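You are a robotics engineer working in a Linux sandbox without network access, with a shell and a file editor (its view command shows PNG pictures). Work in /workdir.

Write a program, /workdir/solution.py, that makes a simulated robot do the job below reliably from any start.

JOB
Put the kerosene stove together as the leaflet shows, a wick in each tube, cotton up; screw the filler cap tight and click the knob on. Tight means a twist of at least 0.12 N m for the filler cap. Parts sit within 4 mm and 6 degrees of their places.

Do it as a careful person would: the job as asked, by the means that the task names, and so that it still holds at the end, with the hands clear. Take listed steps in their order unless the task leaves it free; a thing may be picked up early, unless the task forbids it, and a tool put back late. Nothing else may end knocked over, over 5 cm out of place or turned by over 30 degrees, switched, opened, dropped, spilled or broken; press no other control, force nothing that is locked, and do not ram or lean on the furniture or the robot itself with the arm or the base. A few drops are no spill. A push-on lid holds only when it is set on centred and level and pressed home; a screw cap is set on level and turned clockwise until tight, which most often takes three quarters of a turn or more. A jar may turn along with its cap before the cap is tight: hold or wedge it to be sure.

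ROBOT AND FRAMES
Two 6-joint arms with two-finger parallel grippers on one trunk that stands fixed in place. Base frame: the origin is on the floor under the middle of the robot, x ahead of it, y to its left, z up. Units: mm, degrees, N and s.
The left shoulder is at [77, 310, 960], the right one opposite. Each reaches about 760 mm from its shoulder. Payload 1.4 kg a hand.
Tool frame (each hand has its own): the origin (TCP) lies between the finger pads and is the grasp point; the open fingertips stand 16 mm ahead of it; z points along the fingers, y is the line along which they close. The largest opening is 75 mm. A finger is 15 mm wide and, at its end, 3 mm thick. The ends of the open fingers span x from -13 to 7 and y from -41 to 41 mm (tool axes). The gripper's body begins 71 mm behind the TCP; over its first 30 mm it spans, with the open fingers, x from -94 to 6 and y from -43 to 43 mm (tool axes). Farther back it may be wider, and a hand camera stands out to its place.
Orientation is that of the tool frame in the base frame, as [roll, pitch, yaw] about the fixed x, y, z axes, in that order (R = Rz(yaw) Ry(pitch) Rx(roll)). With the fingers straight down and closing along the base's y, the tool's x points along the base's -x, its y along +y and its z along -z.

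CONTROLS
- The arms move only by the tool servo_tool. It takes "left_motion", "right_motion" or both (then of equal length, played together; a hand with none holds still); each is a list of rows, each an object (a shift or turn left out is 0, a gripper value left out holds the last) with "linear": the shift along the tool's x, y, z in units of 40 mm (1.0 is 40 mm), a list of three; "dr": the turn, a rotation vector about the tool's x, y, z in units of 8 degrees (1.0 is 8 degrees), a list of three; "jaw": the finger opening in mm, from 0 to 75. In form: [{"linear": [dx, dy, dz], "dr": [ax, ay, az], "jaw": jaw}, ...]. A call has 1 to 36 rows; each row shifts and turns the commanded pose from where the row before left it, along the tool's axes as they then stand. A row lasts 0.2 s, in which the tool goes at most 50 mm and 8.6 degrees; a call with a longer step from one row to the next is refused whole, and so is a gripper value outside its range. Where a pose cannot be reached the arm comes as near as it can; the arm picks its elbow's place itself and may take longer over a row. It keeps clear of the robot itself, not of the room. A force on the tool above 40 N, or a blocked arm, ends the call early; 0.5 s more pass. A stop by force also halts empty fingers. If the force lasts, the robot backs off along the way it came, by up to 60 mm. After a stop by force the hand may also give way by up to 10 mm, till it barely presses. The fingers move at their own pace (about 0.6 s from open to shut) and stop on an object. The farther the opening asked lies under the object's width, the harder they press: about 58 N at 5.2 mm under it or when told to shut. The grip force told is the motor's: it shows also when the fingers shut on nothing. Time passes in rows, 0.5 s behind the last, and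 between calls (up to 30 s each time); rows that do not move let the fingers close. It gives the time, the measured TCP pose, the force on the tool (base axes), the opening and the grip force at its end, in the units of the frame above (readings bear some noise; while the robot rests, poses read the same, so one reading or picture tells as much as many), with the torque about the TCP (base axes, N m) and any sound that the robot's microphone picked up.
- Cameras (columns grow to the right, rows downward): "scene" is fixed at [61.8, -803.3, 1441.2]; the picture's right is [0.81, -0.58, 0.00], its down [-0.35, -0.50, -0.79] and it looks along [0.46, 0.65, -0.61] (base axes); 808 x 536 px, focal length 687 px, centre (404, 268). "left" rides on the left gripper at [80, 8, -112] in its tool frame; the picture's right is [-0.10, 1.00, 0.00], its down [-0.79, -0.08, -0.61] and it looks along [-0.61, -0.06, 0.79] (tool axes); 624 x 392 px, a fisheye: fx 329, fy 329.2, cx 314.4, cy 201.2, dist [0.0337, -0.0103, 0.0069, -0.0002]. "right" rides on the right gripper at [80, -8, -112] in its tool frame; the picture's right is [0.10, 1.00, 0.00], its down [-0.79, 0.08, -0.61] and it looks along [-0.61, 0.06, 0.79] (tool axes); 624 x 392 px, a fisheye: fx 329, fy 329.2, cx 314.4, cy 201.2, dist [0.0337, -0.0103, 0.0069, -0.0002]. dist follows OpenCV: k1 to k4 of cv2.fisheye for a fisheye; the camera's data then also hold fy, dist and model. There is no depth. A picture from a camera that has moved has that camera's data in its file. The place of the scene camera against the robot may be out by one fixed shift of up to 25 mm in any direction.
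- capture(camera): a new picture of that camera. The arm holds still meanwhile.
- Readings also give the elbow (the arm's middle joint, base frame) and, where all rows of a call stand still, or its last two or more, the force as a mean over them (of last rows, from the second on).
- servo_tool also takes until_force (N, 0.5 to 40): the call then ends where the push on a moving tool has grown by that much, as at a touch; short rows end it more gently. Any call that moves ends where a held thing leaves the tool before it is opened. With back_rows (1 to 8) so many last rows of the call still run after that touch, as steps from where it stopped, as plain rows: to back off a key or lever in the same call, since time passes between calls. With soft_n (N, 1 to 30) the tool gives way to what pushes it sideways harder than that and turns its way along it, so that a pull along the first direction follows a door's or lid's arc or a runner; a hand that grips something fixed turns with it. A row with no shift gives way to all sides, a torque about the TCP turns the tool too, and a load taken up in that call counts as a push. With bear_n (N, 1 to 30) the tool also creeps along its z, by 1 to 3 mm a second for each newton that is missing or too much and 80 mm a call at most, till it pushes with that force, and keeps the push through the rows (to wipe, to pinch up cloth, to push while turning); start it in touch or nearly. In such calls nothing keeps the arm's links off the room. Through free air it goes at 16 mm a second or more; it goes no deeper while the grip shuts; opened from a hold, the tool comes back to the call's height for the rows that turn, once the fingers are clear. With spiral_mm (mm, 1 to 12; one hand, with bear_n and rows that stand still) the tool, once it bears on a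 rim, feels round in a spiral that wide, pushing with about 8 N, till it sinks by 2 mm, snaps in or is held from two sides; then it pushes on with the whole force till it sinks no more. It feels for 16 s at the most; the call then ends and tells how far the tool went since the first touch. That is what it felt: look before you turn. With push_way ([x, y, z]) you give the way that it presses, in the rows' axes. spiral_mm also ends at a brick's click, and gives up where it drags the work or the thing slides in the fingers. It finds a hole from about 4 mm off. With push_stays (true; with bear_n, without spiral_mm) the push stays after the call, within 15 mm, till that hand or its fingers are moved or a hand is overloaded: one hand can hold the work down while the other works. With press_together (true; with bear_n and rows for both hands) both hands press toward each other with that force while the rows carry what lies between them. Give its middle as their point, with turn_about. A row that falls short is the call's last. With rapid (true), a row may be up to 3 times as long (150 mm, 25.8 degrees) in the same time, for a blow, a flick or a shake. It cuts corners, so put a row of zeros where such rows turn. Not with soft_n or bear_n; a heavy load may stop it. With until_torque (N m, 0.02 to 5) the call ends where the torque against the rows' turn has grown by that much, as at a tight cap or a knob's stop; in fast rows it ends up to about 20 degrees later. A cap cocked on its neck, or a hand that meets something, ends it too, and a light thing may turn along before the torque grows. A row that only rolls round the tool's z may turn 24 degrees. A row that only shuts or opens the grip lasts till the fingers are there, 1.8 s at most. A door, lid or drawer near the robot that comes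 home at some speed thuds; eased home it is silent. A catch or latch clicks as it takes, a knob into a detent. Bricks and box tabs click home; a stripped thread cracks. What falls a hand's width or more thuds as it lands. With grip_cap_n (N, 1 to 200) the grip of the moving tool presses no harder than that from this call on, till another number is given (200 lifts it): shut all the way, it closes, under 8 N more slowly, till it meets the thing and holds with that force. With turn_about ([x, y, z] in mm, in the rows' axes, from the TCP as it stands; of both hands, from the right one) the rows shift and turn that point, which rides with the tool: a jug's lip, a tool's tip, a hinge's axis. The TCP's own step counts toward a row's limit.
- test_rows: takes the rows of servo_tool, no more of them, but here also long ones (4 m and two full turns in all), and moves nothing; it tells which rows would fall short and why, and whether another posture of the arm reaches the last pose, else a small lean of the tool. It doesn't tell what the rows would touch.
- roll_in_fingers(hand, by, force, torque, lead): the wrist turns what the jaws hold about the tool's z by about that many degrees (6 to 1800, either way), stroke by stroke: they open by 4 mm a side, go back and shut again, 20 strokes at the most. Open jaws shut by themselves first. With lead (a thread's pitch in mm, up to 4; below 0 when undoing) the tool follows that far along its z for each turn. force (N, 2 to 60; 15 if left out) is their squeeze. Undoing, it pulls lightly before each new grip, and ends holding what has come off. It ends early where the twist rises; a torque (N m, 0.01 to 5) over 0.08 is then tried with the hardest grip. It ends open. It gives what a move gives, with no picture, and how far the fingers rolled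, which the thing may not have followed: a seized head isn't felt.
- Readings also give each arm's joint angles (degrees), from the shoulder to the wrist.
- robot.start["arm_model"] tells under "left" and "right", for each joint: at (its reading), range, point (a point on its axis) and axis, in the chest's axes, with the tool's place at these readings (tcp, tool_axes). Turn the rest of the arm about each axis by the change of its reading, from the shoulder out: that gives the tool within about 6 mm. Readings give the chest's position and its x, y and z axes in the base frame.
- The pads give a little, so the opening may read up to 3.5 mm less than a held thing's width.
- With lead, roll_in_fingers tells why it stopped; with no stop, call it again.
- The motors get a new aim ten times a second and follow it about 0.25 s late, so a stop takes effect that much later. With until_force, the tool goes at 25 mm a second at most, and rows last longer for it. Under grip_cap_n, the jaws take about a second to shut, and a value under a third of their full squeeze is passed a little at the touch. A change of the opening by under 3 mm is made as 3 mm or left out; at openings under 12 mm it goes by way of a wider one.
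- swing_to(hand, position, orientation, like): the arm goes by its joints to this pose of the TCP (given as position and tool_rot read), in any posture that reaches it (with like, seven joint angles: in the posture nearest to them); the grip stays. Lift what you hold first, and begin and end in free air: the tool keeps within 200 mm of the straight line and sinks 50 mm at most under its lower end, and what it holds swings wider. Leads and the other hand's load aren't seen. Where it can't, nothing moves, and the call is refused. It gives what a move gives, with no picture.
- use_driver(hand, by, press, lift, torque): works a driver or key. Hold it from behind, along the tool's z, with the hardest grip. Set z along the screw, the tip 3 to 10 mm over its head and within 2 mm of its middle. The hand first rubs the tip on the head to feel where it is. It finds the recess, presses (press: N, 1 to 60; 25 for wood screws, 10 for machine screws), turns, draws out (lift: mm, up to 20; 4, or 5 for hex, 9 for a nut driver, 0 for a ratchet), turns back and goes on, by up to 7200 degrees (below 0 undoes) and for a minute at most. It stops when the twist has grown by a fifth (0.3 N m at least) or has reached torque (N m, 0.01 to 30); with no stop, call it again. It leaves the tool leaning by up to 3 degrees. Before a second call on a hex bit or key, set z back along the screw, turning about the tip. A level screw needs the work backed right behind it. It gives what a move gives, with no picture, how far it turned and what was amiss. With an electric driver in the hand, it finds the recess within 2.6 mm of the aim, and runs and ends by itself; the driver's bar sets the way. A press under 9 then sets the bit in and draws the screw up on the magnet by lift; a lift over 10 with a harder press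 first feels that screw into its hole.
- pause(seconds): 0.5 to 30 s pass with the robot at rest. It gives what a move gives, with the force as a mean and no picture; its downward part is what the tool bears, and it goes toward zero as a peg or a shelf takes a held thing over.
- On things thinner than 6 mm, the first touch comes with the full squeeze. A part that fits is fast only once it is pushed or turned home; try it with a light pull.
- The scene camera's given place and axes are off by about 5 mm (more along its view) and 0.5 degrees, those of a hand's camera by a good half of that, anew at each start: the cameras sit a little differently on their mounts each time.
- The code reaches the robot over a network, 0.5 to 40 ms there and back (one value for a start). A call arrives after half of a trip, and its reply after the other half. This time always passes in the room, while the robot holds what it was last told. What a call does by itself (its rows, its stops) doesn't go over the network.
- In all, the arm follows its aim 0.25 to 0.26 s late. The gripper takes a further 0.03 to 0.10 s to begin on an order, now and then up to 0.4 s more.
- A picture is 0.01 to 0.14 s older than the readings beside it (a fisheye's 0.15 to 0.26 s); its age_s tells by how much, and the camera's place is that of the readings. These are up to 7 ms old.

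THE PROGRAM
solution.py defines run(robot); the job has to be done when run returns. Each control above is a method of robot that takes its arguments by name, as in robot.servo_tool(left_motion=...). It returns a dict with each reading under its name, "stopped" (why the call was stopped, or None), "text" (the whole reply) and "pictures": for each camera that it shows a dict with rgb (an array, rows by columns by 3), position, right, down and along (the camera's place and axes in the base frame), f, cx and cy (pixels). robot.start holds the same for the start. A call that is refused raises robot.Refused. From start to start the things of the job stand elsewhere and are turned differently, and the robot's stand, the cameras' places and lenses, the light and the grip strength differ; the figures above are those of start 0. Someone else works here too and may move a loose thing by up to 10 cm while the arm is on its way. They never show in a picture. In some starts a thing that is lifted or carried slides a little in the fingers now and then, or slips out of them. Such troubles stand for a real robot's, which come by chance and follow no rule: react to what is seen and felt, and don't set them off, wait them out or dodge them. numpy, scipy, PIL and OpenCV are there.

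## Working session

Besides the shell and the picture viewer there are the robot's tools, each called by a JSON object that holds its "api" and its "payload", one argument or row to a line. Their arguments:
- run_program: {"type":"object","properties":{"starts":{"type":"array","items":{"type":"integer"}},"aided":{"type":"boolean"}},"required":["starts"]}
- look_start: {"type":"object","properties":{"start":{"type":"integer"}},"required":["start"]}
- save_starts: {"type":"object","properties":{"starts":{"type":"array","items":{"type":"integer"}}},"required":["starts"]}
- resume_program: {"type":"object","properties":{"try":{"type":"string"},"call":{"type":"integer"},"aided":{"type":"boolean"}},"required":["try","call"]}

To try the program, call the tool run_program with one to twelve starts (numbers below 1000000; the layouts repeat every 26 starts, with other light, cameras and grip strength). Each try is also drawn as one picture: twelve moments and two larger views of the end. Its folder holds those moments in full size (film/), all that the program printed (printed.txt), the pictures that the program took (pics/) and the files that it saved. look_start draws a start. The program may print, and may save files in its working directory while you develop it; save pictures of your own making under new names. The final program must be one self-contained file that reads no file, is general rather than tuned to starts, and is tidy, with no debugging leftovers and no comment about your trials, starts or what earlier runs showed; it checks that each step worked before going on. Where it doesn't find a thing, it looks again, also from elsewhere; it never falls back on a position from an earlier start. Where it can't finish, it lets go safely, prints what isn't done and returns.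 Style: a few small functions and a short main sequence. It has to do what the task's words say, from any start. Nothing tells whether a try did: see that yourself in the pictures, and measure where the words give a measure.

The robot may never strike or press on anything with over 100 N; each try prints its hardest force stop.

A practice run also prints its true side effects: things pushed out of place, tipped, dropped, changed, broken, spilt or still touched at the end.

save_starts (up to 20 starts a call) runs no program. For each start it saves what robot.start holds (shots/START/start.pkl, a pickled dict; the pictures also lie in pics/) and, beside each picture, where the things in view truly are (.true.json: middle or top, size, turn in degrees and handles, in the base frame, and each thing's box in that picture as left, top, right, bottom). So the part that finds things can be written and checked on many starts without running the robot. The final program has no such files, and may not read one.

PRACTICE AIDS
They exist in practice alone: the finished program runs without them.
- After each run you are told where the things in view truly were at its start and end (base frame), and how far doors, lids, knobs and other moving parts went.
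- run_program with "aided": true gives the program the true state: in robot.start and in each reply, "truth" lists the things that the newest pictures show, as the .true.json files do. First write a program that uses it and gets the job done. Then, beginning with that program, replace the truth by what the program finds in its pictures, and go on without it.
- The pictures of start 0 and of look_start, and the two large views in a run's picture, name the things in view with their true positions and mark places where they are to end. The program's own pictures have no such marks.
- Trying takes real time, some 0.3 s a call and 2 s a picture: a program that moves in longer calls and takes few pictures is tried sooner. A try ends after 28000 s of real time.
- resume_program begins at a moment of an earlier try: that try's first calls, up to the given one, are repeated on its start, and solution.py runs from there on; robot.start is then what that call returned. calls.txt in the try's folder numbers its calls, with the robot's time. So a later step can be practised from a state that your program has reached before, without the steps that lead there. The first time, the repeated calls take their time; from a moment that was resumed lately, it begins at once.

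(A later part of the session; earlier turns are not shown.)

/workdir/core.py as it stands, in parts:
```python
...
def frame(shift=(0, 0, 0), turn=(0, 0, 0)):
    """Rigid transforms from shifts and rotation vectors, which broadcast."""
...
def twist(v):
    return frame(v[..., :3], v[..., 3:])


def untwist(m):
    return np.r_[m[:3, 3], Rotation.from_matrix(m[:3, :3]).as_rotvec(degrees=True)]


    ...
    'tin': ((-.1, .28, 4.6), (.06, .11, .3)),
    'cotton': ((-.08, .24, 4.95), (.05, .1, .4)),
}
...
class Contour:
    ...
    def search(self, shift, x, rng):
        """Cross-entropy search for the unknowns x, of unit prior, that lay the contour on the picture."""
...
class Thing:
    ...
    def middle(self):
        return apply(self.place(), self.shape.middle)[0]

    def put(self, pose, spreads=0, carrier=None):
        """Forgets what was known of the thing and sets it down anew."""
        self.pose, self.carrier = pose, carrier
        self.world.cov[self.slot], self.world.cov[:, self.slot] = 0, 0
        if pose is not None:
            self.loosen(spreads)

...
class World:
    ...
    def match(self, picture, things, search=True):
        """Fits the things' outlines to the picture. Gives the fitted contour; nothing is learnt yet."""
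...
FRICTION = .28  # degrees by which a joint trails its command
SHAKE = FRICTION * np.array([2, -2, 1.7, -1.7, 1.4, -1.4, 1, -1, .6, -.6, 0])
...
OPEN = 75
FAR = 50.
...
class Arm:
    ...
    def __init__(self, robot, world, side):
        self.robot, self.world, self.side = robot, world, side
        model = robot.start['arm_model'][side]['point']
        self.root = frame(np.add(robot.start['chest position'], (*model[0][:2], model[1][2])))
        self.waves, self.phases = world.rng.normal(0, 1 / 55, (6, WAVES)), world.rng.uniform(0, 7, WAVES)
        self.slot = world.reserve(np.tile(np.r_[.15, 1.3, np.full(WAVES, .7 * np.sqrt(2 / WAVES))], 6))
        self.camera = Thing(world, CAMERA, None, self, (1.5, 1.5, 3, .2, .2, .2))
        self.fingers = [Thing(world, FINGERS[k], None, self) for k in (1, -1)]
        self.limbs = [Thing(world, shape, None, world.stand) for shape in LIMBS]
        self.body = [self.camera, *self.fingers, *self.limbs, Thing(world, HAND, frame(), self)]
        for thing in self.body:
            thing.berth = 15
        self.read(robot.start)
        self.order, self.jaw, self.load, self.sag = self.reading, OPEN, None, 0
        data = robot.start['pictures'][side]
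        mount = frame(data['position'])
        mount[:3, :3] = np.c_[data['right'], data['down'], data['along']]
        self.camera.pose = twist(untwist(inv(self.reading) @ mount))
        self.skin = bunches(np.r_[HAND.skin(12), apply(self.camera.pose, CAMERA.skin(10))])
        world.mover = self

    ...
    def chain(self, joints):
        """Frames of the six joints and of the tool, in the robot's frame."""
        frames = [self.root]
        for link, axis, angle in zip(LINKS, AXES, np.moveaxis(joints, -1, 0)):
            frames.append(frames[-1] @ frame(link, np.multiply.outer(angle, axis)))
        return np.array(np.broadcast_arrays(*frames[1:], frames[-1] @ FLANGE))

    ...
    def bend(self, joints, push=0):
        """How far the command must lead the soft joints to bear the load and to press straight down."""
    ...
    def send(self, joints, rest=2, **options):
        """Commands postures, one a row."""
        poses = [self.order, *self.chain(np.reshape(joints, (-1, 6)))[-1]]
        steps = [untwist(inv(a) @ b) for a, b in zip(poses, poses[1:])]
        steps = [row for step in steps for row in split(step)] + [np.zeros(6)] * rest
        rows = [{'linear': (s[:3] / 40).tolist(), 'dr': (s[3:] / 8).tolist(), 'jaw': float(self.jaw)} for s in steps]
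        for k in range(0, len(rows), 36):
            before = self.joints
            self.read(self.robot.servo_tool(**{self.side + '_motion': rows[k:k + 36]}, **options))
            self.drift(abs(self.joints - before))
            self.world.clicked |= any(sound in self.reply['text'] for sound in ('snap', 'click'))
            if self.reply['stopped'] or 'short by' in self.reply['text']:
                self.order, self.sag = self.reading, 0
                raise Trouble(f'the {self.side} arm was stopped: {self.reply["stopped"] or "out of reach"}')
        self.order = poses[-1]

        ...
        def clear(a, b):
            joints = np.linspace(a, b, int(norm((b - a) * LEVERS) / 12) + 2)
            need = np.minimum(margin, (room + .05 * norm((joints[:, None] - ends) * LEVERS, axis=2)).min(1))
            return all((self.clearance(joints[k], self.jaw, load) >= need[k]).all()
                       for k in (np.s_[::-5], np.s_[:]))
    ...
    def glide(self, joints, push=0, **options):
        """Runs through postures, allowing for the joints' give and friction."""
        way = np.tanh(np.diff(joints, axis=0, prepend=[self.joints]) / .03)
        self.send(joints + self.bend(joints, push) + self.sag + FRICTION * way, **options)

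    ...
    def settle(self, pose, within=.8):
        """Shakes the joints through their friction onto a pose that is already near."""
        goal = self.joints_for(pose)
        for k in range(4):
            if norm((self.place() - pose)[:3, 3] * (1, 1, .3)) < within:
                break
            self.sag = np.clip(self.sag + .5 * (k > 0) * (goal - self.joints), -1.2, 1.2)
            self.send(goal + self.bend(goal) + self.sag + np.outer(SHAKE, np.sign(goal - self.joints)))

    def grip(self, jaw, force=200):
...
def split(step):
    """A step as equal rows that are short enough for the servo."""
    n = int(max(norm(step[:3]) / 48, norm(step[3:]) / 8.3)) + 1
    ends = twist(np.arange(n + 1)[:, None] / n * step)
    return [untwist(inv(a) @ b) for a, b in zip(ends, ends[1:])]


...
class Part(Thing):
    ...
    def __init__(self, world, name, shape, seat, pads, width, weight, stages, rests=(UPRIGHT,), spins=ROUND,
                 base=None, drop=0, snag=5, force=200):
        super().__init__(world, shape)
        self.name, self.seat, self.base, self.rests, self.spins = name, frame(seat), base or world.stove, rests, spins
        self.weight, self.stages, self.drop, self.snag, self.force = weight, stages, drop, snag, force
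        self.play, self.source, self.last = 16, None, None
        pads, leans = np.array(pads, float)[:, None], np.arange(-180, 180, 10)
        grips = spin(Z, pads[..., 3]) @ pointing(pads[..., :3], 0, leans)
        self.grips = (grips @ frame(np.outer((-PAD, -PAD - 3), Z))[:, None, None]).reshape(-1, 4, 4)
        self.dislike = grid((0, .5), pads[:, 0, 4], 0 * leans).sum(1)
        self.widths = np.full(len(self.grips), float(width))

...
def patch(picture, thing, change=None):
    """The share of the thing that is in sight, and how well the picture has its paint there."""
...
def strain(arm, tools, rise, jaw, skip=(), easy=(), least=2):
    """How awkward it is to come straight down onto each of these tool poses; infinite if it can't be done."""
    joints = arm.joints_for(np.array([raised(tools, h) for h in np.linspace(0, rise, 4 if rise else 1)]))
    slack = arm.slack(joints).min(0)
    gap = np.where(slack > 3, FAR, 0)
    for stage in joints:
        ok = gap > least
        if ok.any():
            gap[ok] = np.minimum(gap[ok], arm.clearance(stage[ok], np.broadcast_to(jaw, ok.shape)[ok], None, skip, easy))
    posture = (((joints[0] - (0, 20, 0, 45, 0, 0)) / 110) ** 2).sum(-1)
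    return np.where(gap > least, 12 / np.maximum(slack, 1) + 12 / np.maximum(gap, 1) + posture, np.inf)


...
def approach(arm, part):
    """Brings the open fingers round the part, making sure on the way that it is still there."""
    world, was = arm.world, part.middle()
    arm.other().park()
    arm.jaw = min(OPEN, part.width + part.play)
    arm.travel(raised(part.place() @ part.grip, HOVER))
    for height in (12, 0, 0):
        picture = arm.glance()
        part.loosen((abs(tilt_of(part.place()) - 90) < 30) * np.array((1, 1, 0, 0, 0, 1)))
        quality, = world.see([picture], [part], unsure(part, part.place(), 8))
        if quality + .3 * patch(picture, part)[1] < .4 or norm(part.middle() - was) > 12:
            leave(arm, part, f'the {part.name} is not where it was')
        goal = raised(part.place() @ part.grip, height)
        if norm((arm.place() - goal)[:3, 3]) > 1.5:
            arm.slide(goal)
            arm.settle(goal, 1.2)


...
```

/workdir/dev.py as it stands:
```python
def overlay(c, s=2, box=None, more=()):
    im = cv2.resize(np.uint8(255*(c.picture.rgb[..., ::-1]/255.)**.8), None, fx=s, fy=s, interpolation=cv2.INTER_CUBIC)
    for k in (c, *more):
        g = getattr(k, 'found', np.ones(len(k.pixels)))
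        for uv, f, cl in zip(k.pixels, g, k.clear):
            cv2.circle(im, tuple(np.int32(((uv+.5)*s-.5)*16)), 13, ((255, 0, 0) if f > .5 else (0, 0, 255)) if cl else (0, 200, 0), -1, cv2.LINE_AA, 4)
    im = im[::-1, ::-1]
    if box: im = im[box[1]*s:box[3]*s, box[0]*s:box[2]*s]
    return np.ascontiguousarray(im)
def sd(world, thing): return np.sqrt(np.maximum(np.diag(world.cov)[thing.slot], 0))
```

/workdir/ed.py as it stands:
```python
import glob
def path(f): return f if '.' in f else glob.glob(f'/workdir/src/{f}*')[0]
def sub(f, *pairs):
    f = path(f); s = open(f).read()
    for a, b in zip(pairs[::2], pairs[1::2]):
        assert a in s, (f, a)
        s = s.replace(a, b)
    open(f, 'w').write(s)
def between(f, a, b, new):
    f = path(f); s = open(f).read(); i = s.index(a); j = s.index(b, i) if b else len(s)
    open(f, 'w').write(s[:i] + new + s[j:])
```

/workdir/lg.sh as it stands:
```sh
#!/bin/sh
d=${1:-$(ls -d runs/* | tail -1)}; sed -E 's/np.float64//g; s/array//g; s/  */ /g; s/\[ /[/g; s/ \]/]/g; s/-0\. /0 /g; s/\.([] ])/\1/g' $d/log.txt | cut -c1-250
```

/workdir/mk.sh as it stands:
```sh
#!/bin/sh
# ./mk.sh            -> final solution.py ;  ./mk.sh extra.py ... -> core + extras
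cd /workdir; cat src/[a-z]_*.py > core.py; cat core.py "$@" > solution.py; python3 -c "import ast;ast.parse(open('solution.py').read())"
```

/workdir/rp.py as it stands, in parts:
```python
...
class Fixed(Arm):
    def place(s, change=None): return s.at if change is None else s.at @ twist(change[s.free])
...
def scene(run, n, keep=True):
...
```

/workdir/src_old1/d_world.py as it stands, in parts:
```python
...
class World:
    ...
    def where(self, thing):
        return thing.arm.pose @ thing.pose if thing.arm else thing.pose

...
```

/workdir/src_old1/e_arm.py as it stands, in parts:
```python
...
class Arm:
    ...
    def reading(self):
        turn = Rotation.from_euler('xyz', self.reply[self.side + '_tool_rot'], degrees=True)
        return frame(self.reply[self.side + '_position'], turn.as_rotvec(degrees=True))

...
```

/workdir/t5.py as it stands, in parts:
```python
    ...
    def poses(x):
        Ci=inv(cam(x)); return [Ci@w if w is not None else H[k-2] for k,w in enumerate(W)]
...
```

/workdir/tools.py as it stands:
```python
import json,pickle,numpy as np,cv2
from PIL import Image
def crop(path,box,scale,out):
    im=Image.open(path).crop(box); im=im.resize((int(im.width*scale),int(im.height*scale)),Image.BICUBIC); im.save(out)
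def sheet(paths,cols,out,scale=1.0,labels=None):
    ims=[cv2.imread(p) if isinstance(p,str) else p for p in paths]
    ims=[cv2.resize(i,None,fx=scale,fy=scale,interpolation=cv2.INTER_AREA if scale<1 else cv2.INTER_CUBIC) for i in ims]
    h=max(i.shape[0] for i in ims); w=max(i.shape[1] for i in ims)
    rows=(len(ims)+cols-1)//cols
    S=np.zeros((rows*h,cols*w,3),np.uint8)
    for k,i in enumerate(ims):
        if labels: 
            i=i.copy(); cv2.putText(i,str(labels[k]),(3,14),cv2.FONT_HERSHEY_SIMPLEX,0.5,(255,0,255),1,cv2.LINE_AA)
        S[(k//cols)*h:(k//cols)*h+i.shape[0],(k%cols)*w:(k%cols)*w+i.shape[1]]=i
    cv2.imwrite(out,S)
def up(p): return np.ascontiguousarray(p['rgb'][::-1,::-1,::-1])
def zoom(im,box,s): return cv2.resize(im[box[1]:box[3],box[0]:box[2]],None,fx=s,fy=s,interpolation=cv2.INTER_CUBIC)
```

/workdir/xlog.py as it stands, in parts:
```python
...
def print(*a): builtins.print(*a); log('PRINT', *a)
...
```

```bash
cd /workdir && ./lg.sh runs/030_start55 | awk '/> plan.*inner/{f=1} f{print} /> plan.*spreader/{exit}' | cut -c1-200 | head -90; cat x11.py | head -60
```

```text
> plan c565 inner sleeve
< plan 1.0s right pick(yaw -20 lean 30) place(yaw 30 lean 30) pad [0 0 76] w 58.0+16 final True [0 -1 75.5]
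> pick c565 inner sleeve right
 p187 c568 r inner sleeve 0.51* 0.51 d [0.8 0.7 0.2 0 0 0] at [4.7 -408.4 44.3] true[-0.7 0.4 -0.3] t0/0
 p188 c571 r inner sleeve 0.51* 0.51 d [-0.1 -0.6 0.2 0 0 0] at [4.5 -408.8 44.5] true[-0.5 0.8 -0.5] t0/0
 p189 c573 r inner sleeve 0.52* 0.53 d [0.3 -0.4 0 0 0 -0] at [4.7 -408.8 44.4] true[-0.7 0.8 -0.4] t0/0
 p190 c577 r inner sleeve 0.48* 0.39 d [0.3 0.3 0.1 0.1 -0.2 -0] at [6.5 -409.8 87.7] true[-0.5 0.8 -0.7] t0/1
< pick 24.8s width 58.1 force 53.4
> insert c577 inner sleeve right
 p192 c581 lr inner sleeve 0.78* 0.74* 0.77 0.75 d [-0.5 -0.2 0.1 0 0.3 -0] at [1.7 -1.9 194.6] true[-0.4 0.7 -0.6] t0/0
 p194 c588 lr inner sleeve 0.81* 0.75* 0.81 0.75 d [0 0 0.1 0 0 -0] at [4 1.7 184.5] true[-0.3 0.3 -0.5] t1/1
 p196 c594 lr inner sleeve 0.81* 0.75* 0.82 0.75 d [0.2 0 -0.1 0 0 0] at [5.1 2.1 183.7] true[-0.3 0 -0.7] t1/1
 p198 c600 lr inner sleeve 0.82* 0.75* 0.81 0.75 d [0.3 0 -0.1 0 0 0] at [5.9 1.8 186.6] true[-0.1 0.6 -0.6] t2/2
 p200 c606 lr inner sleeve 0.79* 0.75* 0.78 0.75 d [0.1 0 -0.1 0 0 -0] at [5 2.7 187.5] true[-0.1 0.7 -0.5] t2/2
 p202 c613 lr inner sleeve 0.79* 0.76* 0.79 0.76 d [0.4 0 0 0 -0.3 0] at [11.3 5.3 170.4] true[-0.4 0.2 -0.4] t4/4
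 p204 c619 lr inner sleeve 0.80* 0.78* 0.80 0.77 d [0.1 0 -0.1 0 0 -0] at [11.7 5.6 170.5] true[0.2 0.1 -0.5] t3/3
 p206 c625 lr inner sleeve 0.81* 0.76* 0.81 0.77 d [0.2 -0.1 -0.1 0 -0.1 0] at [11.1 6.6 170.4] true[-0.2 0.1 -0.4] t3/3
 p208 c631 lr inner sleeve 0.84* 0.77* 0.85 0.78 d [-0.1 0.2 0.1 0.1 0 -0] at [11.3 8.5 170.1] true[0.5 0.4 -0.1] t4/4
 p210 c634 lr inner sleeve 0.47 0.59 0.72* 0.78* d [4 -2 3.1 -1.5 -4.2 -0] at [12.2 11.9 146.4] true[-0.2 -0.1 -0.4] t8/8
 p212 c641 lr inner sleeve 0.79* 0.76* 0.85 0.76 d [4.1 0 -0.1 0 -3.1 -0.1] at [9.5 9.5 164.7] true[0.2 0.1 -0.7] t6/6
 NOTE call 642 None ["right hand out of reach, approached as far as the arm can: row 3 (row 3: the arm can't take that pose from this posture; short by 14.0 mm and 2.0 degrees)"]
PRINT the right arm was stopped: out of reach; trying again
> retreat c642
> set_down c646 inner sleeve right
 p213 c649 r inner sleeve 0.48* 0.53 d [0.3 0 -0.1 0 -0.3 -0] at [-15.6 -423.8 95.1] true[0.6 0.8 -1.1] t3/3
 p214 c655 r inner sleeve 0.35* 0.35 d [0.1 0 0 0 -0.1 -0] at [-4.3 -411.1 67.7] true[0.3 1.1 -0.7] t2/2
 p215 c661 r inner sleeve 0.35* 0.37 d [0 0 0 0 0 0] at [-2.5 -412.3 57.1] true[-0.5 0.3 -1.1] t1/1
> survey c670
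 NOTE call 671 None ['right hand out of reach, approached as far as the arm can: row 1 (row 1: joint 4 at its end (1 is at the shoulder); short by 25.0 mm and 2.0 degrees)']
PRINT the right arm was stopped: out of reach; trying again
> retreat c671
> survey c675
 p216 c677 right stove 0.67 0.68 [0 -1.4 0.5 0.2 0 0.1] [2.1 -3.3 0 0 0 -1.2]
 p216 identify inner sleeve 0.73 [-3.2 -411.8 43.9] true[-0.8 0.8 0.1] t0/0
 p217 identify inner sleeve 0.71 [-3.2 -413.2 44] true[-0.8 2.2 -0] t0/0
< survey 10.6s inner+
> plan c679 inner sleeve
< plan 0.9s right pick(yaw -20 lean 30) place(yaw 29 lean 30) pad [0 0 76] w 58.0+16 final True [2 -3.6 75.5]
> pick c679 inner sleeve right
 p218 c681 r inner sleeve 0.49* 0.50 d [-0.2 0.4 0.1 0 0 0] at [-3.2 -412.8 44.1] true[-0.8 1.8 -0.1] t0/0
 p219 c683 r inner sleeve 0.53* 0.53 d [0.2 -0.2 0.1 0 0 0] at [-2.9 -412 44.1] true[-1.1 1 -0.1] t0/0
 p220 c685 r inner sleeve 0.52* 0.52 d [0.2 -0.1 0 0 0 -0] at [-2.8 -412 44.1] true[-1.2 1 -0.1] t0/0
 p221 c688 r inner sleeve 0.46* 0.37 d [-0.4 0.4 -0.2 0.2 0 0] at [-1.2 -412.5 83.5] true[-0.8 0.5 -0.5] t0/0
< pick 15.2s width 57.0 force 52.8
> insert c688 inner sleeve right
 p223 c693 lr inner sleeve 0.72 0.70 0.84* 0.74* d [0.5 -0.5 -3.3 -0.2 -1.8 -0] at [4.4 -3.3 189.6] true[1.2 -3.7 -0.6] t2/2
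 p225 c700 lr inner sleeve 0.82* 0.75* 0.85 0.75 d [0.5 0 -0.3 0 -0.1 -0] at [7.4 0.3 185.9] true[1.8 -4.3 -0.9] t2/2
 p227 c706 lr inner sleeve 0.72* 0.75* 0.76 0.76 d [0.3 0 -0.2 0 0 0] at [7.3 -1.2 179.3] true[1.1 -3.9 -0.3] t1/1
 p229 c712 lr inner sleeve 0.85* 0.74* 0.88 0.74 d [0 -0.1 0 0 0.1 0] at [6.5 -3.4 181.9] true[1.1 -3.9 -0.9] t1/1
 p231 c718 lr inner sleeve 0.79* 0.76* 0.82 0.76 d [0.3 0 -0.1 0 -0.1 -0] at [7.7 -2.4 181.9] true[1.1 -4 -0.9] t1/2
 p233 c725 lr inner sleeve 0.84* 0.76* 0.87 0.77 d [-0.1 0.1 0.2 0 0 -0] at [12.7 0.1 170.3] true[1.3 -4.6 -0.3] t3/3
 p235 c731 lr inner sleeve 0.83* 0.75* 0.86 0.74 d [-0.1 0 0 0 0 0] at [13 0.7 170.3] true[1.2 -4.3 -0.3] t3/3
 p237 c737 lr inner sleeve 0.80* 0.75* 0.84 0.74 d [0 0 0 0 0 0] at [13.4 1 170.5] true[1.8 -3.7 -0.5] t3/3
 p239 c743 lr inner sleeve 0.80* 0.76* 0.81 0.76 d [0 0 0 0 0 0] at [13.1 1.7 170.3] true[1 -4.4 -0.3] t3/3
 p241 c746 lr inner sleeve 0.79* 0.72* 0.81 0.71 d [-0.4 0 0.2 0 0.1 0] at [13.8 2 169.7] true[1.4 -3.6 -0.7] t6/6
 p243 c753 lr inner sleeve 0.78* 0.73* 0.83 0.73 d [0.2 0 -0.1 0 0 -0] at [14.5 2.4 170.5] true[1.7 -4.1 -0.5] t4/4
 p245 c759 lr inner sleeve 0.79* 0.75* 0.81 0.75 d [0.2 0 -0.1 0 0 -0] at [14.7 2 170.3] true[1.6 -3.8 -0.3] t4/4
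 p247 c765 lr inner sleeve 0.79* 0.76* 0.78 0.76 d [0.1 0.1 -0.1 0 -0.1 -0] at [14.6 1.3 170.4] true[1.6 -4.1 -0.4] t3/3
 p249 c771 lr inner sleeve 0.77* 0.77* 0.80 0.76 d [0 0.1 0 0 -0.1 -0] at [14.8 0.5 170.4] true[1.3 -4.2 -0.4] t3/3
 p251 c774 lr inner sleeve 0.80* 0.75* 0.81 0.74 d [-0.3 -0.1 0.2 0 0.1 0] at [15.4 2 169.8] true[1.8 -4.4 -0.8] t6/6
 p253 c781 lr inner sleeve 0.80* 0.77* 0.83 0.77 d [0.1 0.1 0 0 0 -0] at [15.3 0.5 170.6] true[2 -4 -0.6] t4/4
 p255 c787 lr inner sleeve 0.83* 0.77* 0.85 0.77 d [0 0 0 0 0 -0] at [13.9 -0.4 170.6] true[2.2 -4.2 -0.6] t3/3
 p257 c793 lr inner sleeve 0.84* 0.74* 0.85 0.74 d [0 0 0 0 0 -0] at [14.8 -1.3 170.7] true[2.2 -4.3 -0.7] t3/3
 p259 c799 lr inner sleeve 0.81* 0.75* 0.84 0.75 d [0 0 0 0 0 -0] at [14.6 -0.6 170.9] true[1.4 -3.9 -0.9] t3/3
 p261 c802 lr inner sleeve 0.82* 0.74* 0.78 0.73 d [-0.3 -0.1 0.2 -0.1 0 0] at [19 4.2 170.5] true[2.2 -3.8 -0.5] t7/7
 p263 c809 lr inner sleeve 0.64* 0.80* 0.72 0.80 d [-0.2 0.3 0.7 0.2 0.2 -0] at [14.2 4.9 163.2] true[1.7 -3.6 -0.2] t3/3
 p265 c815 lr inner sleeve 0.74* 0.78* 0.76 0.79 d [0.1 0.2 0.1 0.1 -0.1 -0] at [13.5 4.7 163.8] true[2.3 -4.6 -0.8] t3/3
 p267 c821 lr inner sleeve 0.72* 0.76* 0.73 0.76 d [0.2 0.1 0 0 -0.1 -0] at [13.4 4.5 165.3] true[2.3 -4.4 -0.3] t3/3
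 p269 c827 lr inner sleeve 0.76* 0.78* 0.79 0.78 d [-0.1 0 0 0 0 -0] at [13.3 4.2 164.2] true[2.3 -4.2 -0.2] t4/3
 p271 c830 lr inner sleeve 0.71* 0.79* 0.73 0.79 d [0 0 0.2 0 -0.1 0] at [14 5.1 147.5] true[1.7 -5 -0.5] t5/5
 p273 c837 lr inner sleeve 0.72* 0.79* 0.76 0.80 d [0 0 0 0 0 -0] at [13.4 4.2 162.5] true[2 -4.4 -0.5] t3/3
 p275 c843 lr inner sleeve 0.80* 0.80* 0.80 0.79 d [0.1 0 0 0 -0.1 -0] at [13.3 3.9 163.2] true[2 -5.2 -0.2] t3/3
 p277 c849 lr inner sleeve 0.77* 0.79* 0.81 0.79 d [0.1 0 0 0 -0.1 -0] at [13.1 3.7 163.7] true[2.1 -5.2 -0.7] t3/3
 p279 c855 lr inner sleeve 0.74* 0.79* 0.78 0.79 d [0.1 0 0 0 -0.1 -0] at [13 3.6 164] true[2 -5.2 -0] t3/3
 p281 c858 lr inner sleeve 0.70* 0.80* 0.69 0.80 d [0 -0.1 0 0 0 0] at [14.9 4.7 147.5] true[1.3 -5.4 -0.5] t5/5
 NOTE call 859 None ["right hand out of reach, approached as far as the arm can: row 4 (row 4: the arm can't take that pose from this posture; short by 7.0 mm and 1.0 degrees)"]
PRINT the right arm was stopped: out of reach; trying again
> retreat c859
> set_down c863 inner sleeve right
 p282 c866 r inner sleeve 0.46* 0.47 d [0.1 0 -0.1 0 -0.1 -0] at [1.9 -416.9 94] true[-0.9 0.9 -1] t2/1
 p283 c871 r inner sleeve 0.40* 0.39 d [0.1 0 0 0 -0.1 -0] at [-2.4 -411.8 65.4] true[-0.6 0.8 -0.4] t1/0
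 p284 c875 r inner sleeve 0.38* 0.42 d [0.1 0 0 0 0 -0] at [-2.6 -412 51] true[-0.4 1 -0] t1/0
> survey c880
 p285 identify inner sleeve 0.63 [-0.8 -412.2 44] true[-1.2 1.2 0] t0/0
 p286 identify inner sleeve 0.83 [-0.5 -412.5 43.8] true[-1.5 1.5 0.2] t0/0
< survey 14.2s inner+
> plan c884 inner sleeve
< plan 0.9s right pick(yaw -10 lean 30) place(yaw 39 lean 30) pad [0 0 68] w 58.0+16 final True [1.8 -5.9 75.5]
> pick c884 inner sleeve right
 p287 c886 r inner sleeve 0.48* 0.49 d [-0.2 -0.8 0.2 0 0 -0] at [-0.8 -413.2 44] true[-1.2 2.2 -0] t0/0
def run(robot):
    np.set_printoptions(precision=1, suppress=True, linewidth=200)
    world = World(); world.stand.put(frame((-535, 30, -752))); world.stove.put(frame())
    world.arms = [Arm(robot, world, side) for side in ('left', 'right')]
    arm = world.arms[1]; out = open('log.txt', 'w'); _send = arm.send
    def send(j, *a, **k):
        _send(j, *a, **k); r = arm.reply
        print('  cmd', arm.solve(arm.order), 'got-cmd', arm.joints - arm.solve(arm.order), 'xyz', (arm.reading - arm.order)[:3, 3], 'sag', arm.sag, 'J', np.array(r['right_joint angles']), 'F', r['right_force'], file=out)
    arm.send = send
    for z in (232, 214, 250, 214, 190):
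        T = pointing((0, 0, z), 30, 30); print('to', z, arm.joints_for(T), file=out)
        (arm.travel if z == 232 else arm.slide)(T); arm.settle(T, .6); print(' miss', (arm.place() - T)[:3, 3], file=out)
```

```bash
cd /workdir && ls runs/030_start55 | grep -v '^o[0-9]' ; sed -n '578,600p' runs/030_start55/calls.txt | cut -c1-300; cat t41.py; cat runs/031_start55/log.txt | cut -c1-260 | head -30
```

```text
calls.txt
film
film.png
log.pkl
log.txt
pics
printed.txt
solution.py
578 1329.7 s servo_tool
579 1335.0 s servo_tool
580 1335.0 s capture
581 1335.5 s capture
582 1337.4 s servo_tool
583 1340.5 s servo_tool
584 1343.6 s servo_tool
585 1346.7 s servo_tool
586 1349.9 s servo_tool
587 1349.9 s capture
588 1350.3 s capture
589 1354.1 s servo_tool
590 1357.2 s servo_tool
591 1360.3 s servo_tool
592 1363.4 s servo_tool
593 1363.5 s capture
594 1363.9 s capture
595 1367.6 s servo_tool
596 1370.8 s servo_tool
597 1373.9 s servo_tool
598 1377.0 s servo_tool
599 1377.1 s capture
600 1377.5 s capture
from rp import *
run=sys.argv[1]
w=World(); w.stand.put(frame()); w.arms=[Arm(R_,w,s) for s in ('left','right')]; A=dict(zip(('left','right'),w.arms))
S=origin_of(run)
for t in (w.board,w.table,w.leaflet): t.put(None)
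w.stove.put(frame(S))
for n in map(int, sys.argv[2:]):
    d,side=raw(run,n); a=A[side]
    cam=frame(d['position']); cam[:3,:3]=np.c_[d['right'],d['down'],d['along']]
    T=twist(untwist(cam@inv(a.camera.pose)))
    a.read({a.side+'_position':T[:3,3],a.side+'_tool_rot':Rotation.from_matrix(T[:3,:3]).as_euler('xyz',degrees=True),a.side+'_gripper_width':logs(run)[n]['jaw']})
    for t in a.other().body: t.berth = 0
    print(n, side, T[:3,3], a.joints, 'gap other', a.clearance(a.joints[None], a.width, None, [w.stove, w.stand]), 'est', logs(run)[n]['tool'][:3,3])
to 232 [ 29.6  53.  -61.5  68.5   0.2  -0.4]
  cmd [ 29.3  53.3 -61.7  68.2   0.2  -0.6] got-cmd [ 0.1  0.5 -1.5  1.1 -0.   0.2] xyz [-1.2  0.3  1.6] sag 0 J [29.4 53.6  0.  27.3 69.  89.9 -0.4] F [-2.9, -1.1, -1.5]
  cmd [ 29.6  53.  -61.5  68.5   0.2  -0.4] got-cmd [ 0.1  0.7 -0.6  0.5 -0.2 -0. ] xyz [-0.2 -0.  -3.2] sag [0. 0. 0. 0. 0. 0.] J [29.6 53.3  0.  28.7 68.5 89.9 -0.4] F [-1.4, -1.4, -0.4]
  cmd [ 29.6  52.7 -61.1  68.2   0.3  -0.3] got-cmd [ 0.   0.1  0.1 -0.  -0.1 -0. ] xyz [-0.1 -0.2 -1.1] sag [-0.  -0.3  0.3 -0.2  0.1  0. ] J [29.6 52.7  0.  29.2 68.1 89.8 -0.4] F [2.4, 1.8, 2.1]
 miss [-0.  -0.2  0.5]
to 214 [ 29.6  49.4 -50.5  61.1   0.2  -0.4]
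  cmd [ 29.6  48.8 -49.9  60.5   0.2  -0.3] got-cmd [ 0.   0.7 -0.7  0.5 -0.1 -0. ] xyz [ 0.2 -0.1 -3.5] sag [-0.  -0.3  0.3 -0.2  0.1  0. ] J [29.7 49.5  0.  39.6 60.9 89.8 -0.3] F [3.0, 2.2, 0.3]
  cmd [ 29.6  49.1 -50.2  60.8   0.3  -0.3] got-cmd [ 0.1 -0.1  0.5 -0.6 -0.1  0. ] xyz [ 0.6  0.8 -0.4] sag [-0.  -0.3  0.3 -0.2  0.1  0. ] J [29.6 49.   0.  40.1 60.4 89.8 -0.3] F [-2.4, -1.5, -1.1]
  cmd [ 29.5  49.3 -50.5  61.2   0.3  -0.4] got-cmd [ 0.1  0.   0.2 -0.1 -0.1  0. ] xyz [-0.3  0.3 -1.2] sag [-0.1 -0.1 -0.1  0.2  0.1 -0. ] J [29.6 49.4  0.  39.6 61.1 89.7 -0.4] F [-0.1, -0.5, -1.1]
  cmd [ 29.5  49.4 -50.6  61.2   0.3  -0.4] got-cmd [ 0.1  0.4 -0.5  0.3 -0.   0. ] xyz [-0.2  0.9 -0.7] sag [-0.1 -0.  -0.2  0.2  0.1 -0. ] J [29.6 49.7  0.  38.9 61.5 89.7 -0.3] F [-1.5, -0.8, -2.1]
 miss [-0.2  0.5  0.4]
to 250 [ 29.6  58.5 -76.2  77.7   0.2  -0.4]
  cmd [ 29.5  58.  -76.1  78.    0.1  -0.4] got-cmd [ 0.1 -0.7  1.2 -0.9  0.2  0.1] xyz [0.3 1.4 2. ] sag [-0.1 -0.  -0.2  0.2  0.1 -0. ] J [29.5 56.5  0.  16.6 76.3 89.7 -0.4] F [-0.8, -0.2, 0.5]
  cmd [ 29.5  58.3 -76.1  77.7   0.3  -0.4] got-cmd [ 0.1 -1.   3.2 -1.7 -0.   0. ] xyz [ 0.1  0.8 -5.7] sag [-0.1 -0.  -0.2  0.2  0.1 -0. ] J [29.6 56.4  0.  19.2 74.9 89.8 -0.3] F [0.5, 1.3, 0.2]
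  cmd [ 29.5  57.9 -75.   77.5   0.3  -0.4] got-cmd [ 0.1 -3.7  8.7 -4.6  0.1  0.1] xyz [-1.2  0.5 -6. ] sag [-0.1  0.5 -1.2  1.   0.1 -0. ] J [29.6 54.3  0.  23.4 73.1 89.7 -0.3] F [2.0, 1.4, 1.6]
  cmd [ 29.5  58.5 -75.   77.7   0.2  -0.4] got-cmd [-0.  -0.1 -0.1 -0.1  0.2 -0. ] xyz [0.3 0.3 1.8] sag [-0.1  1.2 -1.2  1.2 -0.  -0.1] J [29.5 58.6  0.  14.5 77.8 89.7 -0.4] F [-0.8, -0.5, 0.3]
  cmd [ 29.6  58.5 -75.   77.7   0.1  -0.4] got-cmd [ 0.   0.5 -0.3  0.1  0.  -0.1] xyz [ 0.2  0.5 -3.1] sag [-0.   1.2 -1.2  1.2 -0.1 -0. ] J [29.6 58.8  0.  15.1 77.6 89.9 -0.4] F [1.0, -0.5, 0.3]
 miss [ -4.9  -3.  -12.1]
to 214 [ 29.6  49.4 -50.5  61.1   0.2  -0.4]
  cmd [ 29.5  50.3 -51.4  62.    0.3  -0.2] got-cmd [ 0.1  0.9 -0.9  0.8 -0.  -0.2] xyz [-0.9  0.2 -4.1] sag [-0.   1.2 -1.2  1.2 -0.1 -0. ] J [29.6 51.1  0.  37.9 62.6 89.8 -0.3] F [3.0, 1.7, 0.4]
  cmd [ 29.6  50.6 -51.7  62.3   0.1  -0.4] got-cmd [ 0.1  0.3 -0.2  0.1 -0.   0.2] xyz [-0.5  1.2 -1.8] sag [-0.   1.2 -1.2  1.2 -0.1 -0. ] J [29.7 50.8  0.  38.3 62.3 89.9 -0.2] F [-2.2, -0.2, -0.8]
  cmd [ 29.5  49.9 -51.   61.6   0.2  -0.5] got-cmd [ 0.2  0.3 -0.5  0.1 -0.1  0.2] xyz [ 0.4  1.6 -0.2] sag [-0.1  0.5 -0.5  0.6 -0.  -0.1] J [29.6 50.1  0.  38.7 61.6 89.9 -0.4] F [2.5, 1.2, 0.0]
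  cmd [ 29.5  49.5 -50.5  61.3   0.2  -0.5] got-cmd [ 0.1  0.2  0.   0.  -0.1  0.2] xyz [-0.3  0.4 -1.7] sag [-0.1  0.1 -0.   0.2  0.  -0.1] J [29.5 49.7  0.  39.6 61.2 89.8 -0.3] F [-2.0, -1.3, -1.3]
  cmd [ 29.5  49.4 -50.5  61.2   0.3  -0.5] got-cmd [ 0.1  0.4 -0.8  0.4 -0.   0.1] xyz [0.2 0.8 0.1] sag [-0.1 -0.1 -0.   0.1  0.1 -0.2] J [29.5 49.9  0.  38.6 61.7 89.7 -0.4] F [-3.0, -1.0, -0.4]
 miss [ 0.2 -0.1  0.5]
to 190 [ 29.6  47.4 -41.3  53.9   0.2  -0.4]
  cmd [ 29.6  47.1 -41.   53.7   0.2  -0.5] got-cmd [ 0.1  0.3  0.2 -0.2  0.   0. ] xyz [-0.3  0.6 -3.8] sag [-0.1 -0.1 -0.   0.1  0.1 -0.2] J [29.6 47.5  0.  49.1 53.6 89.7 -0.4] F [3.0, 1.9, 1.2]
  cmd [ 29.5  47.4 -41.3  54.    0.3  -0.5] got-cmd [ 0.1  0.1 -0.2 -0.1  0.1 -0.2] xyz [0.1 1.7 0.2] sag [-0.1 -0.1 -0.   0.1  0.1 -0.2] J [29.6 47.5  0.  48.5 54.  89.6 -0.7] F [-7.1, -3.1, -2.3]
  cmd [ 29.5  47.3 -41.2  54.    0.2  -0.4] got-cmd [ 0.   0.2 -0.4  0.2  0.2 -0.1] xyz [0.1 1.  0. ] sag [-0.1 -0.1  0.1  0.1 -0.   0. ] J [29.5 47.5  0.  48.4 54.2 89.6 -0.4] F [5.3, 2.5, 1.3]
 miss [ 0.1 -0.3  0.1]
```

```bash
cd /workdir && for d in runs/025* runs/026* runs/030*; do ./lg.sh $d | grep -B1 "not where it was" | grep -v "^--" | grep -v PRINT | sed "s|^|${d#runs/} |" | cut -c1-150; done; echo; for d in runs/026* runs/030*; do ./lg.sh $d | awk '/^> pick/{f=1;k=0;next} f&&/^ p[0-9]+ c[0-9]+ [lr] /{k++; if(k<=3) print}' ; done | sed -E 's/^ p[0-9]+ c[0-9]+ [lr] //; s/wick [0-9]/wick/; s/ d \[.*//' | python3 -c "
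import sys,re,collections,numpy as np
D=collections.defaultdict(list)
for l in sys.stdin:
    m=re.search(r'([0-9.]+)\*',l)
    if m: D[l.split()[0]].append(float(m.group(1)))
for k,v in D.items(): print(k,len(v),np.percentile(v,[0,2,5,10,50,90]).round(2))
"
```

```text
026_start29  p158 c496 r wick 3 0.29 0.36 d [0 0 0 0 0 -0] at [-160.3 145.2 26] true[8.3 19.8 -12] t113/0
026_start29  p180 c557 r wick 3 0.27 0.28 d [0 0 0 0 0 -0] at [-278.4 -574 -7] true[314.4 559 108] t0/90
026_start29  p183 c568 r wick 3 0.19 0.20 d [0 0 0 0 0 -0] at [-293 -502.2 -7] true[329 487.2 108] t0/90
026_start29  p205 c625 r wick 3 0.26 0.49 d [-2.2 -6.2 35.8 -2 0.7 -0] at [-268.9 -398.1 -7] true[304.9 383.1 108] t0/90
026_start29  p234 c699 r wick 3 0.34 0.39 d [0 0 0 0 0 -0] at [-267.1 -517.9 -7] true[303.1 502.9 108] t0/90
026_start29  p263 c772 r wick 3 0.18 0.19 d [0 0 0 0 0 0] at [-296.5 -533.6 -7] true[332.5 518.6 108] t0/90
026_start33  p250 c792 r heat shield 0.03 0.03 d [0 0 0 0 0 -0] at [34.9 -247.8 55.6] true[-43.9 -78.2 0.4] t0/0
026_start38  p18 c38 l filler cap 0.00 0.00 d [0 0 0 0 0 -0] at [-231 93.4 3.5] true[1 0.6 -0.5] t31/30
026_start38  p21 c50 l filler cap 0.00 0.00 d [0 0 0 0 0 0] at [-230.8 93.8 2.4] true[0.8 0.2 0.6] t31/29
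026_start38  p28 c72 l filler cap 0.00 0.00 d [0 0 0 0 0 0] at [-230.7 93.8 2.4] true[0.7 0.2 0.6] t31/29
026_start38  p31 c84 l filler cap 0.00 0.00 d [0 0 0 0 0 0] at [-230.8 93.5 2.5] true[0.8 0.5 0.5] t31/29
026_start38  p35 c100 l filler cap 0.00 0.00 d [0 0 0 0 0 0] at [-230.5 94 2.7] true[0.5 0 0.3] t31/25
026_start38  p38 c112 l filler cap 0.00 0.00 d [0 0 0 0 0 0] at [-231 93.2 3] true[1 0.8 0] t31/30
026_start38  p45 c134 l filler cap 0.00 0.00 d [0 0 0 0 0 0] at [-230.8 93.5 2.6] true[0.8 0.5 0.4] t31/29
026_start38  p52 c156 l filler cap 0.00 0.00 d [0 0 0 0 0 0] at [-230.7 93.6 2.5] true[0.7 0.4 0.5] t31/30
026_start39  p77 c270 r knob 0.01 0.39 d [4.9 -24 -21.5 2.8 0.5 0] at [-85.9 -451.5 11.7] true[24.9 -17.5 -12.7] t87/90
026_start42  p196 c550 r outer sleeve 0.05 0.04 d [0 0 0 0 0 -0] at [-161 -291 47.9] true[65 51 0.1] t0/0
030_start61  p22 c48 r filler cap 0.40* 0.40 d [0 -0.3 -0.1 0 0 -0] at [-210.3 24.6 8.9] true[0.3 0.4 0.1] t0/0
030_start61  p32 c79 r filler cap 0.42* 0.43 d [0.2 0.1 -0.1 0 0 -0] at [-210.6 24.9 8.9] true[0.6 0.1 0.1] t0/0
030_start61  p49 c125 r filler cap 0.43* 0.43 d [0.9 0.1 0 0 0 -0] at [-210.5 24.9 8.9] true[0.5 0.1 0.1] t0/0
030_start64  p349 c1011 r inner sleeve 0.09 0.55* d [18.9 1.1 0.7 0 0 0] at [-45 -303.5 44.8] true[-1 -0.5 -0.8] t0/0
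030_start64  p396 c1141 r heat shield 0.70 0.70* d [2.3 17.3 0.7 0 0 -0.2] at [2.7 -206.5 56.9] true[-0.7 0.5 -0.9] t0/0
030_start70  p307 c997 r heat shield 0.02* 0.03 d [0 0 0 0 0 0] at [-29.7 -219.7 56] true[-35.3 -67.3 0] t0/0
030_start70  p315 c1037 l pan support 0.27 0.28* d [0 0 0 0 0 0] at [-71.4 227.7 12.5] true[4.4 -2.7 8.5] t4/0
030_start76  p43 c166 r knob 0.38* 0.38 d [0.3 1.3 0 0 0 -0] at [-239.6 5.4 2] true[0.6 0.6 0] t180/180
030_start76  p146 c453 r wick 6 0.18* 0.17 d [0 0 0 0 0 0] at [-160 259 25.9] true[0 0 0.1] t0/0
030_start76  p337 c939 r wick 6 0.33* 0.40 d [0 0 0 0 0 0] at [-158.9 252.4 25.8] true[-1.1 6.6 0.2] t0/0

filler 27 [0.4  0.41 0.42 0.49 0.68 0.74]
knob 52 [0.38 0.6  0.63 0.66 0.76 0.8 ]
wick 188 [0.18 0.34 0.39 0.43 0.59 0.69]
inner 34 [0.35 0.35 0.35 0.37 0.53 0.6 ]
flame 21 [0.38 0.38 0.39 0.39 0.7  0.87]
outer 21 [0.3  0.3  0.31 0.31 0.48 0.61]
heat 65 [0.02 0.55 0.56 0.56 0.59 0.72]
pan 25 [0.28 0.41 0.56 0.58 0.67 0.73]
```

```bash
cd /workdir && export OMP_NUM_THREADS=1 && cp -r src src_030 && ./mk.sh && cat > t43.py <<'E'
from rp import *
run='030_start76'
for n,key in ((146,'wick 6'),(337,'wick 6'),(43,'knob')):
    pic,w,P=scene(run,n); p=P[key]
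    if n==337: p.put(frame((-160,259,0)))
    p.put(p.place(), .3)
    for s in (True,False):
        c=w.match(pic,[p],s); print(n,key,s,round(c.quality,2),c.clear.sum(),len(c.clear),patch(pic,p))
    if n==146: cv2.imwrite('v/a.png', overlay(c,3,(200,60,480,300)))
E
python3 t43.py
```

```text
146 wick 6 True 0.37 45 56 (np.float64(0.896551724137931), np.float64(0.47752533337267306))
146 wick 6 False 0.38 45 56 (np.float64(0.896551724137931), np.float64(0.47752533337267306))
337 wick 6 True 0.39 51 56 (np.float64(0.8766233766233766), np.float64(0.3592403902048323))
337 wick 6 False 0.39 51 56 (np.float64(0.8766233766233766), np.float64(0.3592403902048323))
43 knob True 0.37 66 66 (np.float64(0.9970760233918129), np.float64(-0.6400967205258826))
43 knob False 0.37 66 66 (np.float64(0.9970760233918129), np.float64(-0.6400967205258826))
```

View /workdir/v/a.png

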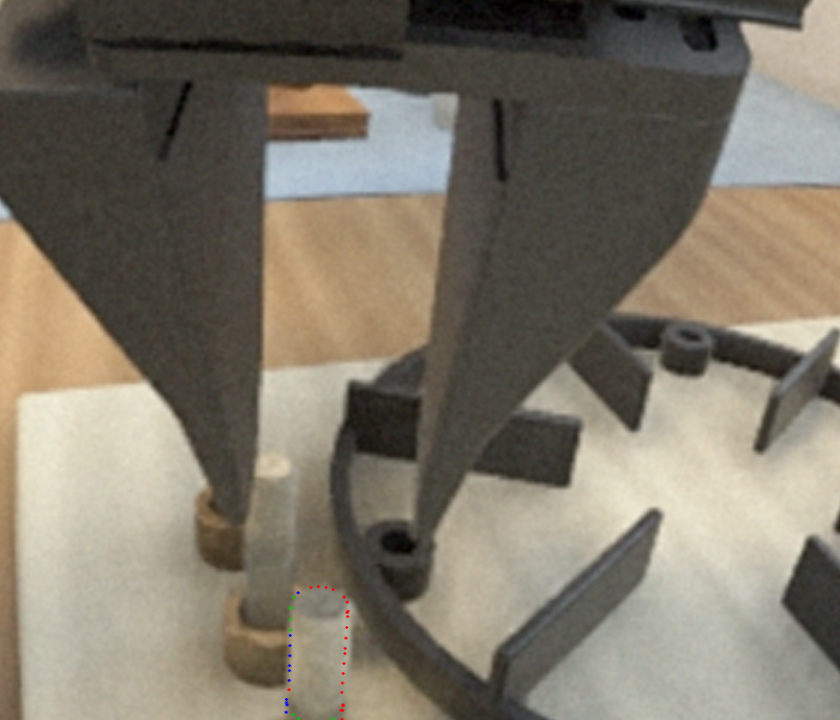

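```bash
cd /workdir && export OMP_NUM_THREADS=1 && cat > t43.py <<'E'
from rp import *
run='030_start76'
pic,w,P=scene(run,43); p=P['knob']; p.put(p.place(), .3)
c=w.match(pic,[p]); a=overlay(c,2)
pic,w,P=scene('030_start61',22); p=P['filler']; p.put(p.place(), .3)
c=w.match(pic,[p]); print(patch(pic,p)); b=overlay(c,2)
cv2.imwrite('v/a.png', np.hstack([a[100:700,350:950],b[100:700,350:950]]))
E
python3 t43.py
```

```text
(np.float64(0.9985935302390999), np.float64(-0.308985183077034))
```

View /workdir/v/a.png

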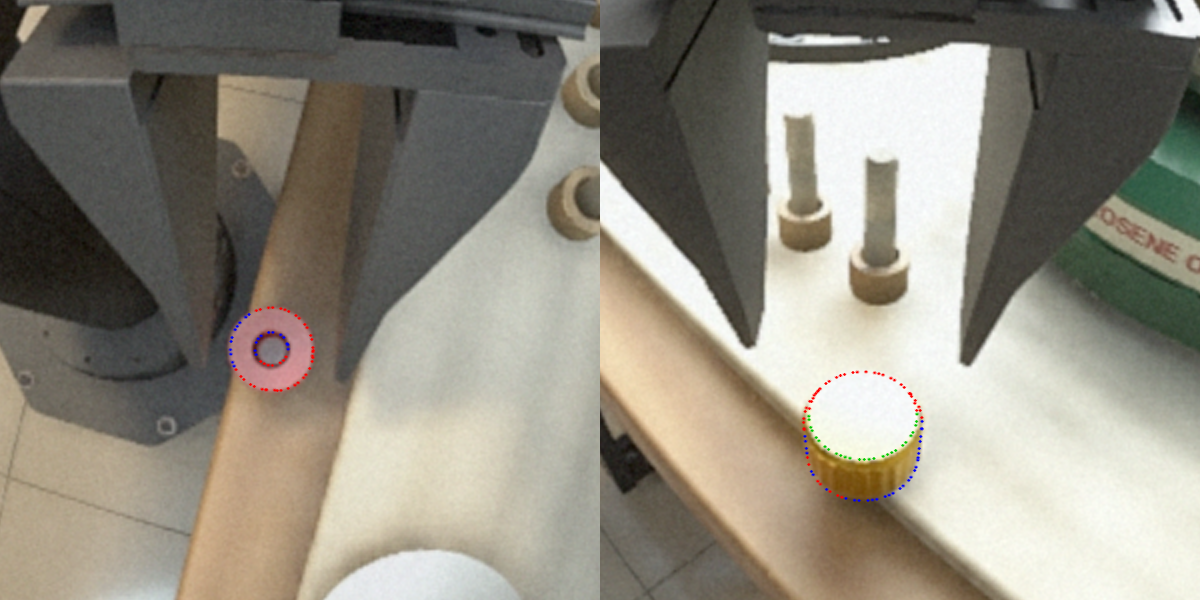

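```bash
cd /workdir && export OMP_NUM_THREADS=1 && python3 - <<'E'
from ed import *
sub('b_shapes', "'cotton': ((-.08, .24, 4.95), (.05, .1, .4)),", "'cotton': ((-.06, .21, 5.05), (.05, .1, .4)),")
sub('e_parts', "np.arange(-180, 180, 10)\n", "np.arange(-180, 180, 5)\n")
# Cartesian sag
sub('e_arm',
"SHAKE = ", "SAG = np.array([[8], [1.5]])  # the most that a command is shifted and turned to make up for a miss\nSHAKE = ",
"self.order, self.jaw, self.load, self.sag = self.reading, OPEN, None, 0", "self.order, self.jaw, self.load, self.sag = self.reading, OPEN, None, np.zeros((2, 3))",
"        poses = [self.order, *self.chain(np.reshape(joints, (-1, 6)))[-1]]\n",
"        poses = self.chain(np.reshape(joints, (-1, 6)))[-1]\n        poses = [self.order, *poses @ twist((self.sag @ poses[:, :3, :3]).reshape(-1, 6))]\n",
"self.order, self.sag = self.reading, 0\n", "self.order, self.sag = self.reading, 0 * self.sag\n",
"self.bend(joints, push) + self.sag + FRICTION", "self.bend(joints, push) + FRICTION",
"""            self.sag = np.clip(self.sag + .5 * (k > 0) * (goal - self.joints), -1.2, 1.2)
            self.send(goal + self.bend(goal) + self.sag + np.outer(SHAKE, np.sign(goal - self.joints)))
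""",
"""            miss = untwist(inv(self.reading) @ self.chain(goal)[-1]).reshape(2, 3) @ self.reading[:3, :3].T
            self.sag = np.clip(self.sag + .5 * (k > 0) * miss, -SAG, SAG)
            self.send(goal + self.bend(goal) + np.outer(SHAKE, np.sign(goal - self.joints)))
""")
sub('g_plan', "gap = np.where(slack > 3, FAR, 0)", "gap = np.where(slack > min(3, least + 1), FAR, least)")
sub('h_move',
"if quality + .3 * patch(picture, part)[1] < .4 or norm(part.middle() - was) > 12:",
"if quality + .3 * max(0, patch(picture, part)[1]) < .3 and part.weight or norm(part.middle() - was) > 12:")
E
grep -n "sag" src/*.py xlog.py fake.py | cut -c1-150
```

```text
src/e_arm.py:36:        self.order, self.jaw, self.load, self.sag = self.reading, OPEN, None, np.zeros((2, 3))
src/e_arm.py:133:        poses = [self.order, *poses @ twist((self.sag @ poses[:, :3, :3]).reshape(-1, 6))]
src/e_arm.py:143:                self.order, self.sag = self.reading, 0 * self.sag
src/e_arm.py:217:            self.sag = np.clip(self.sag + .5 * (k > 0) * miss, -SAG, SAG)
```

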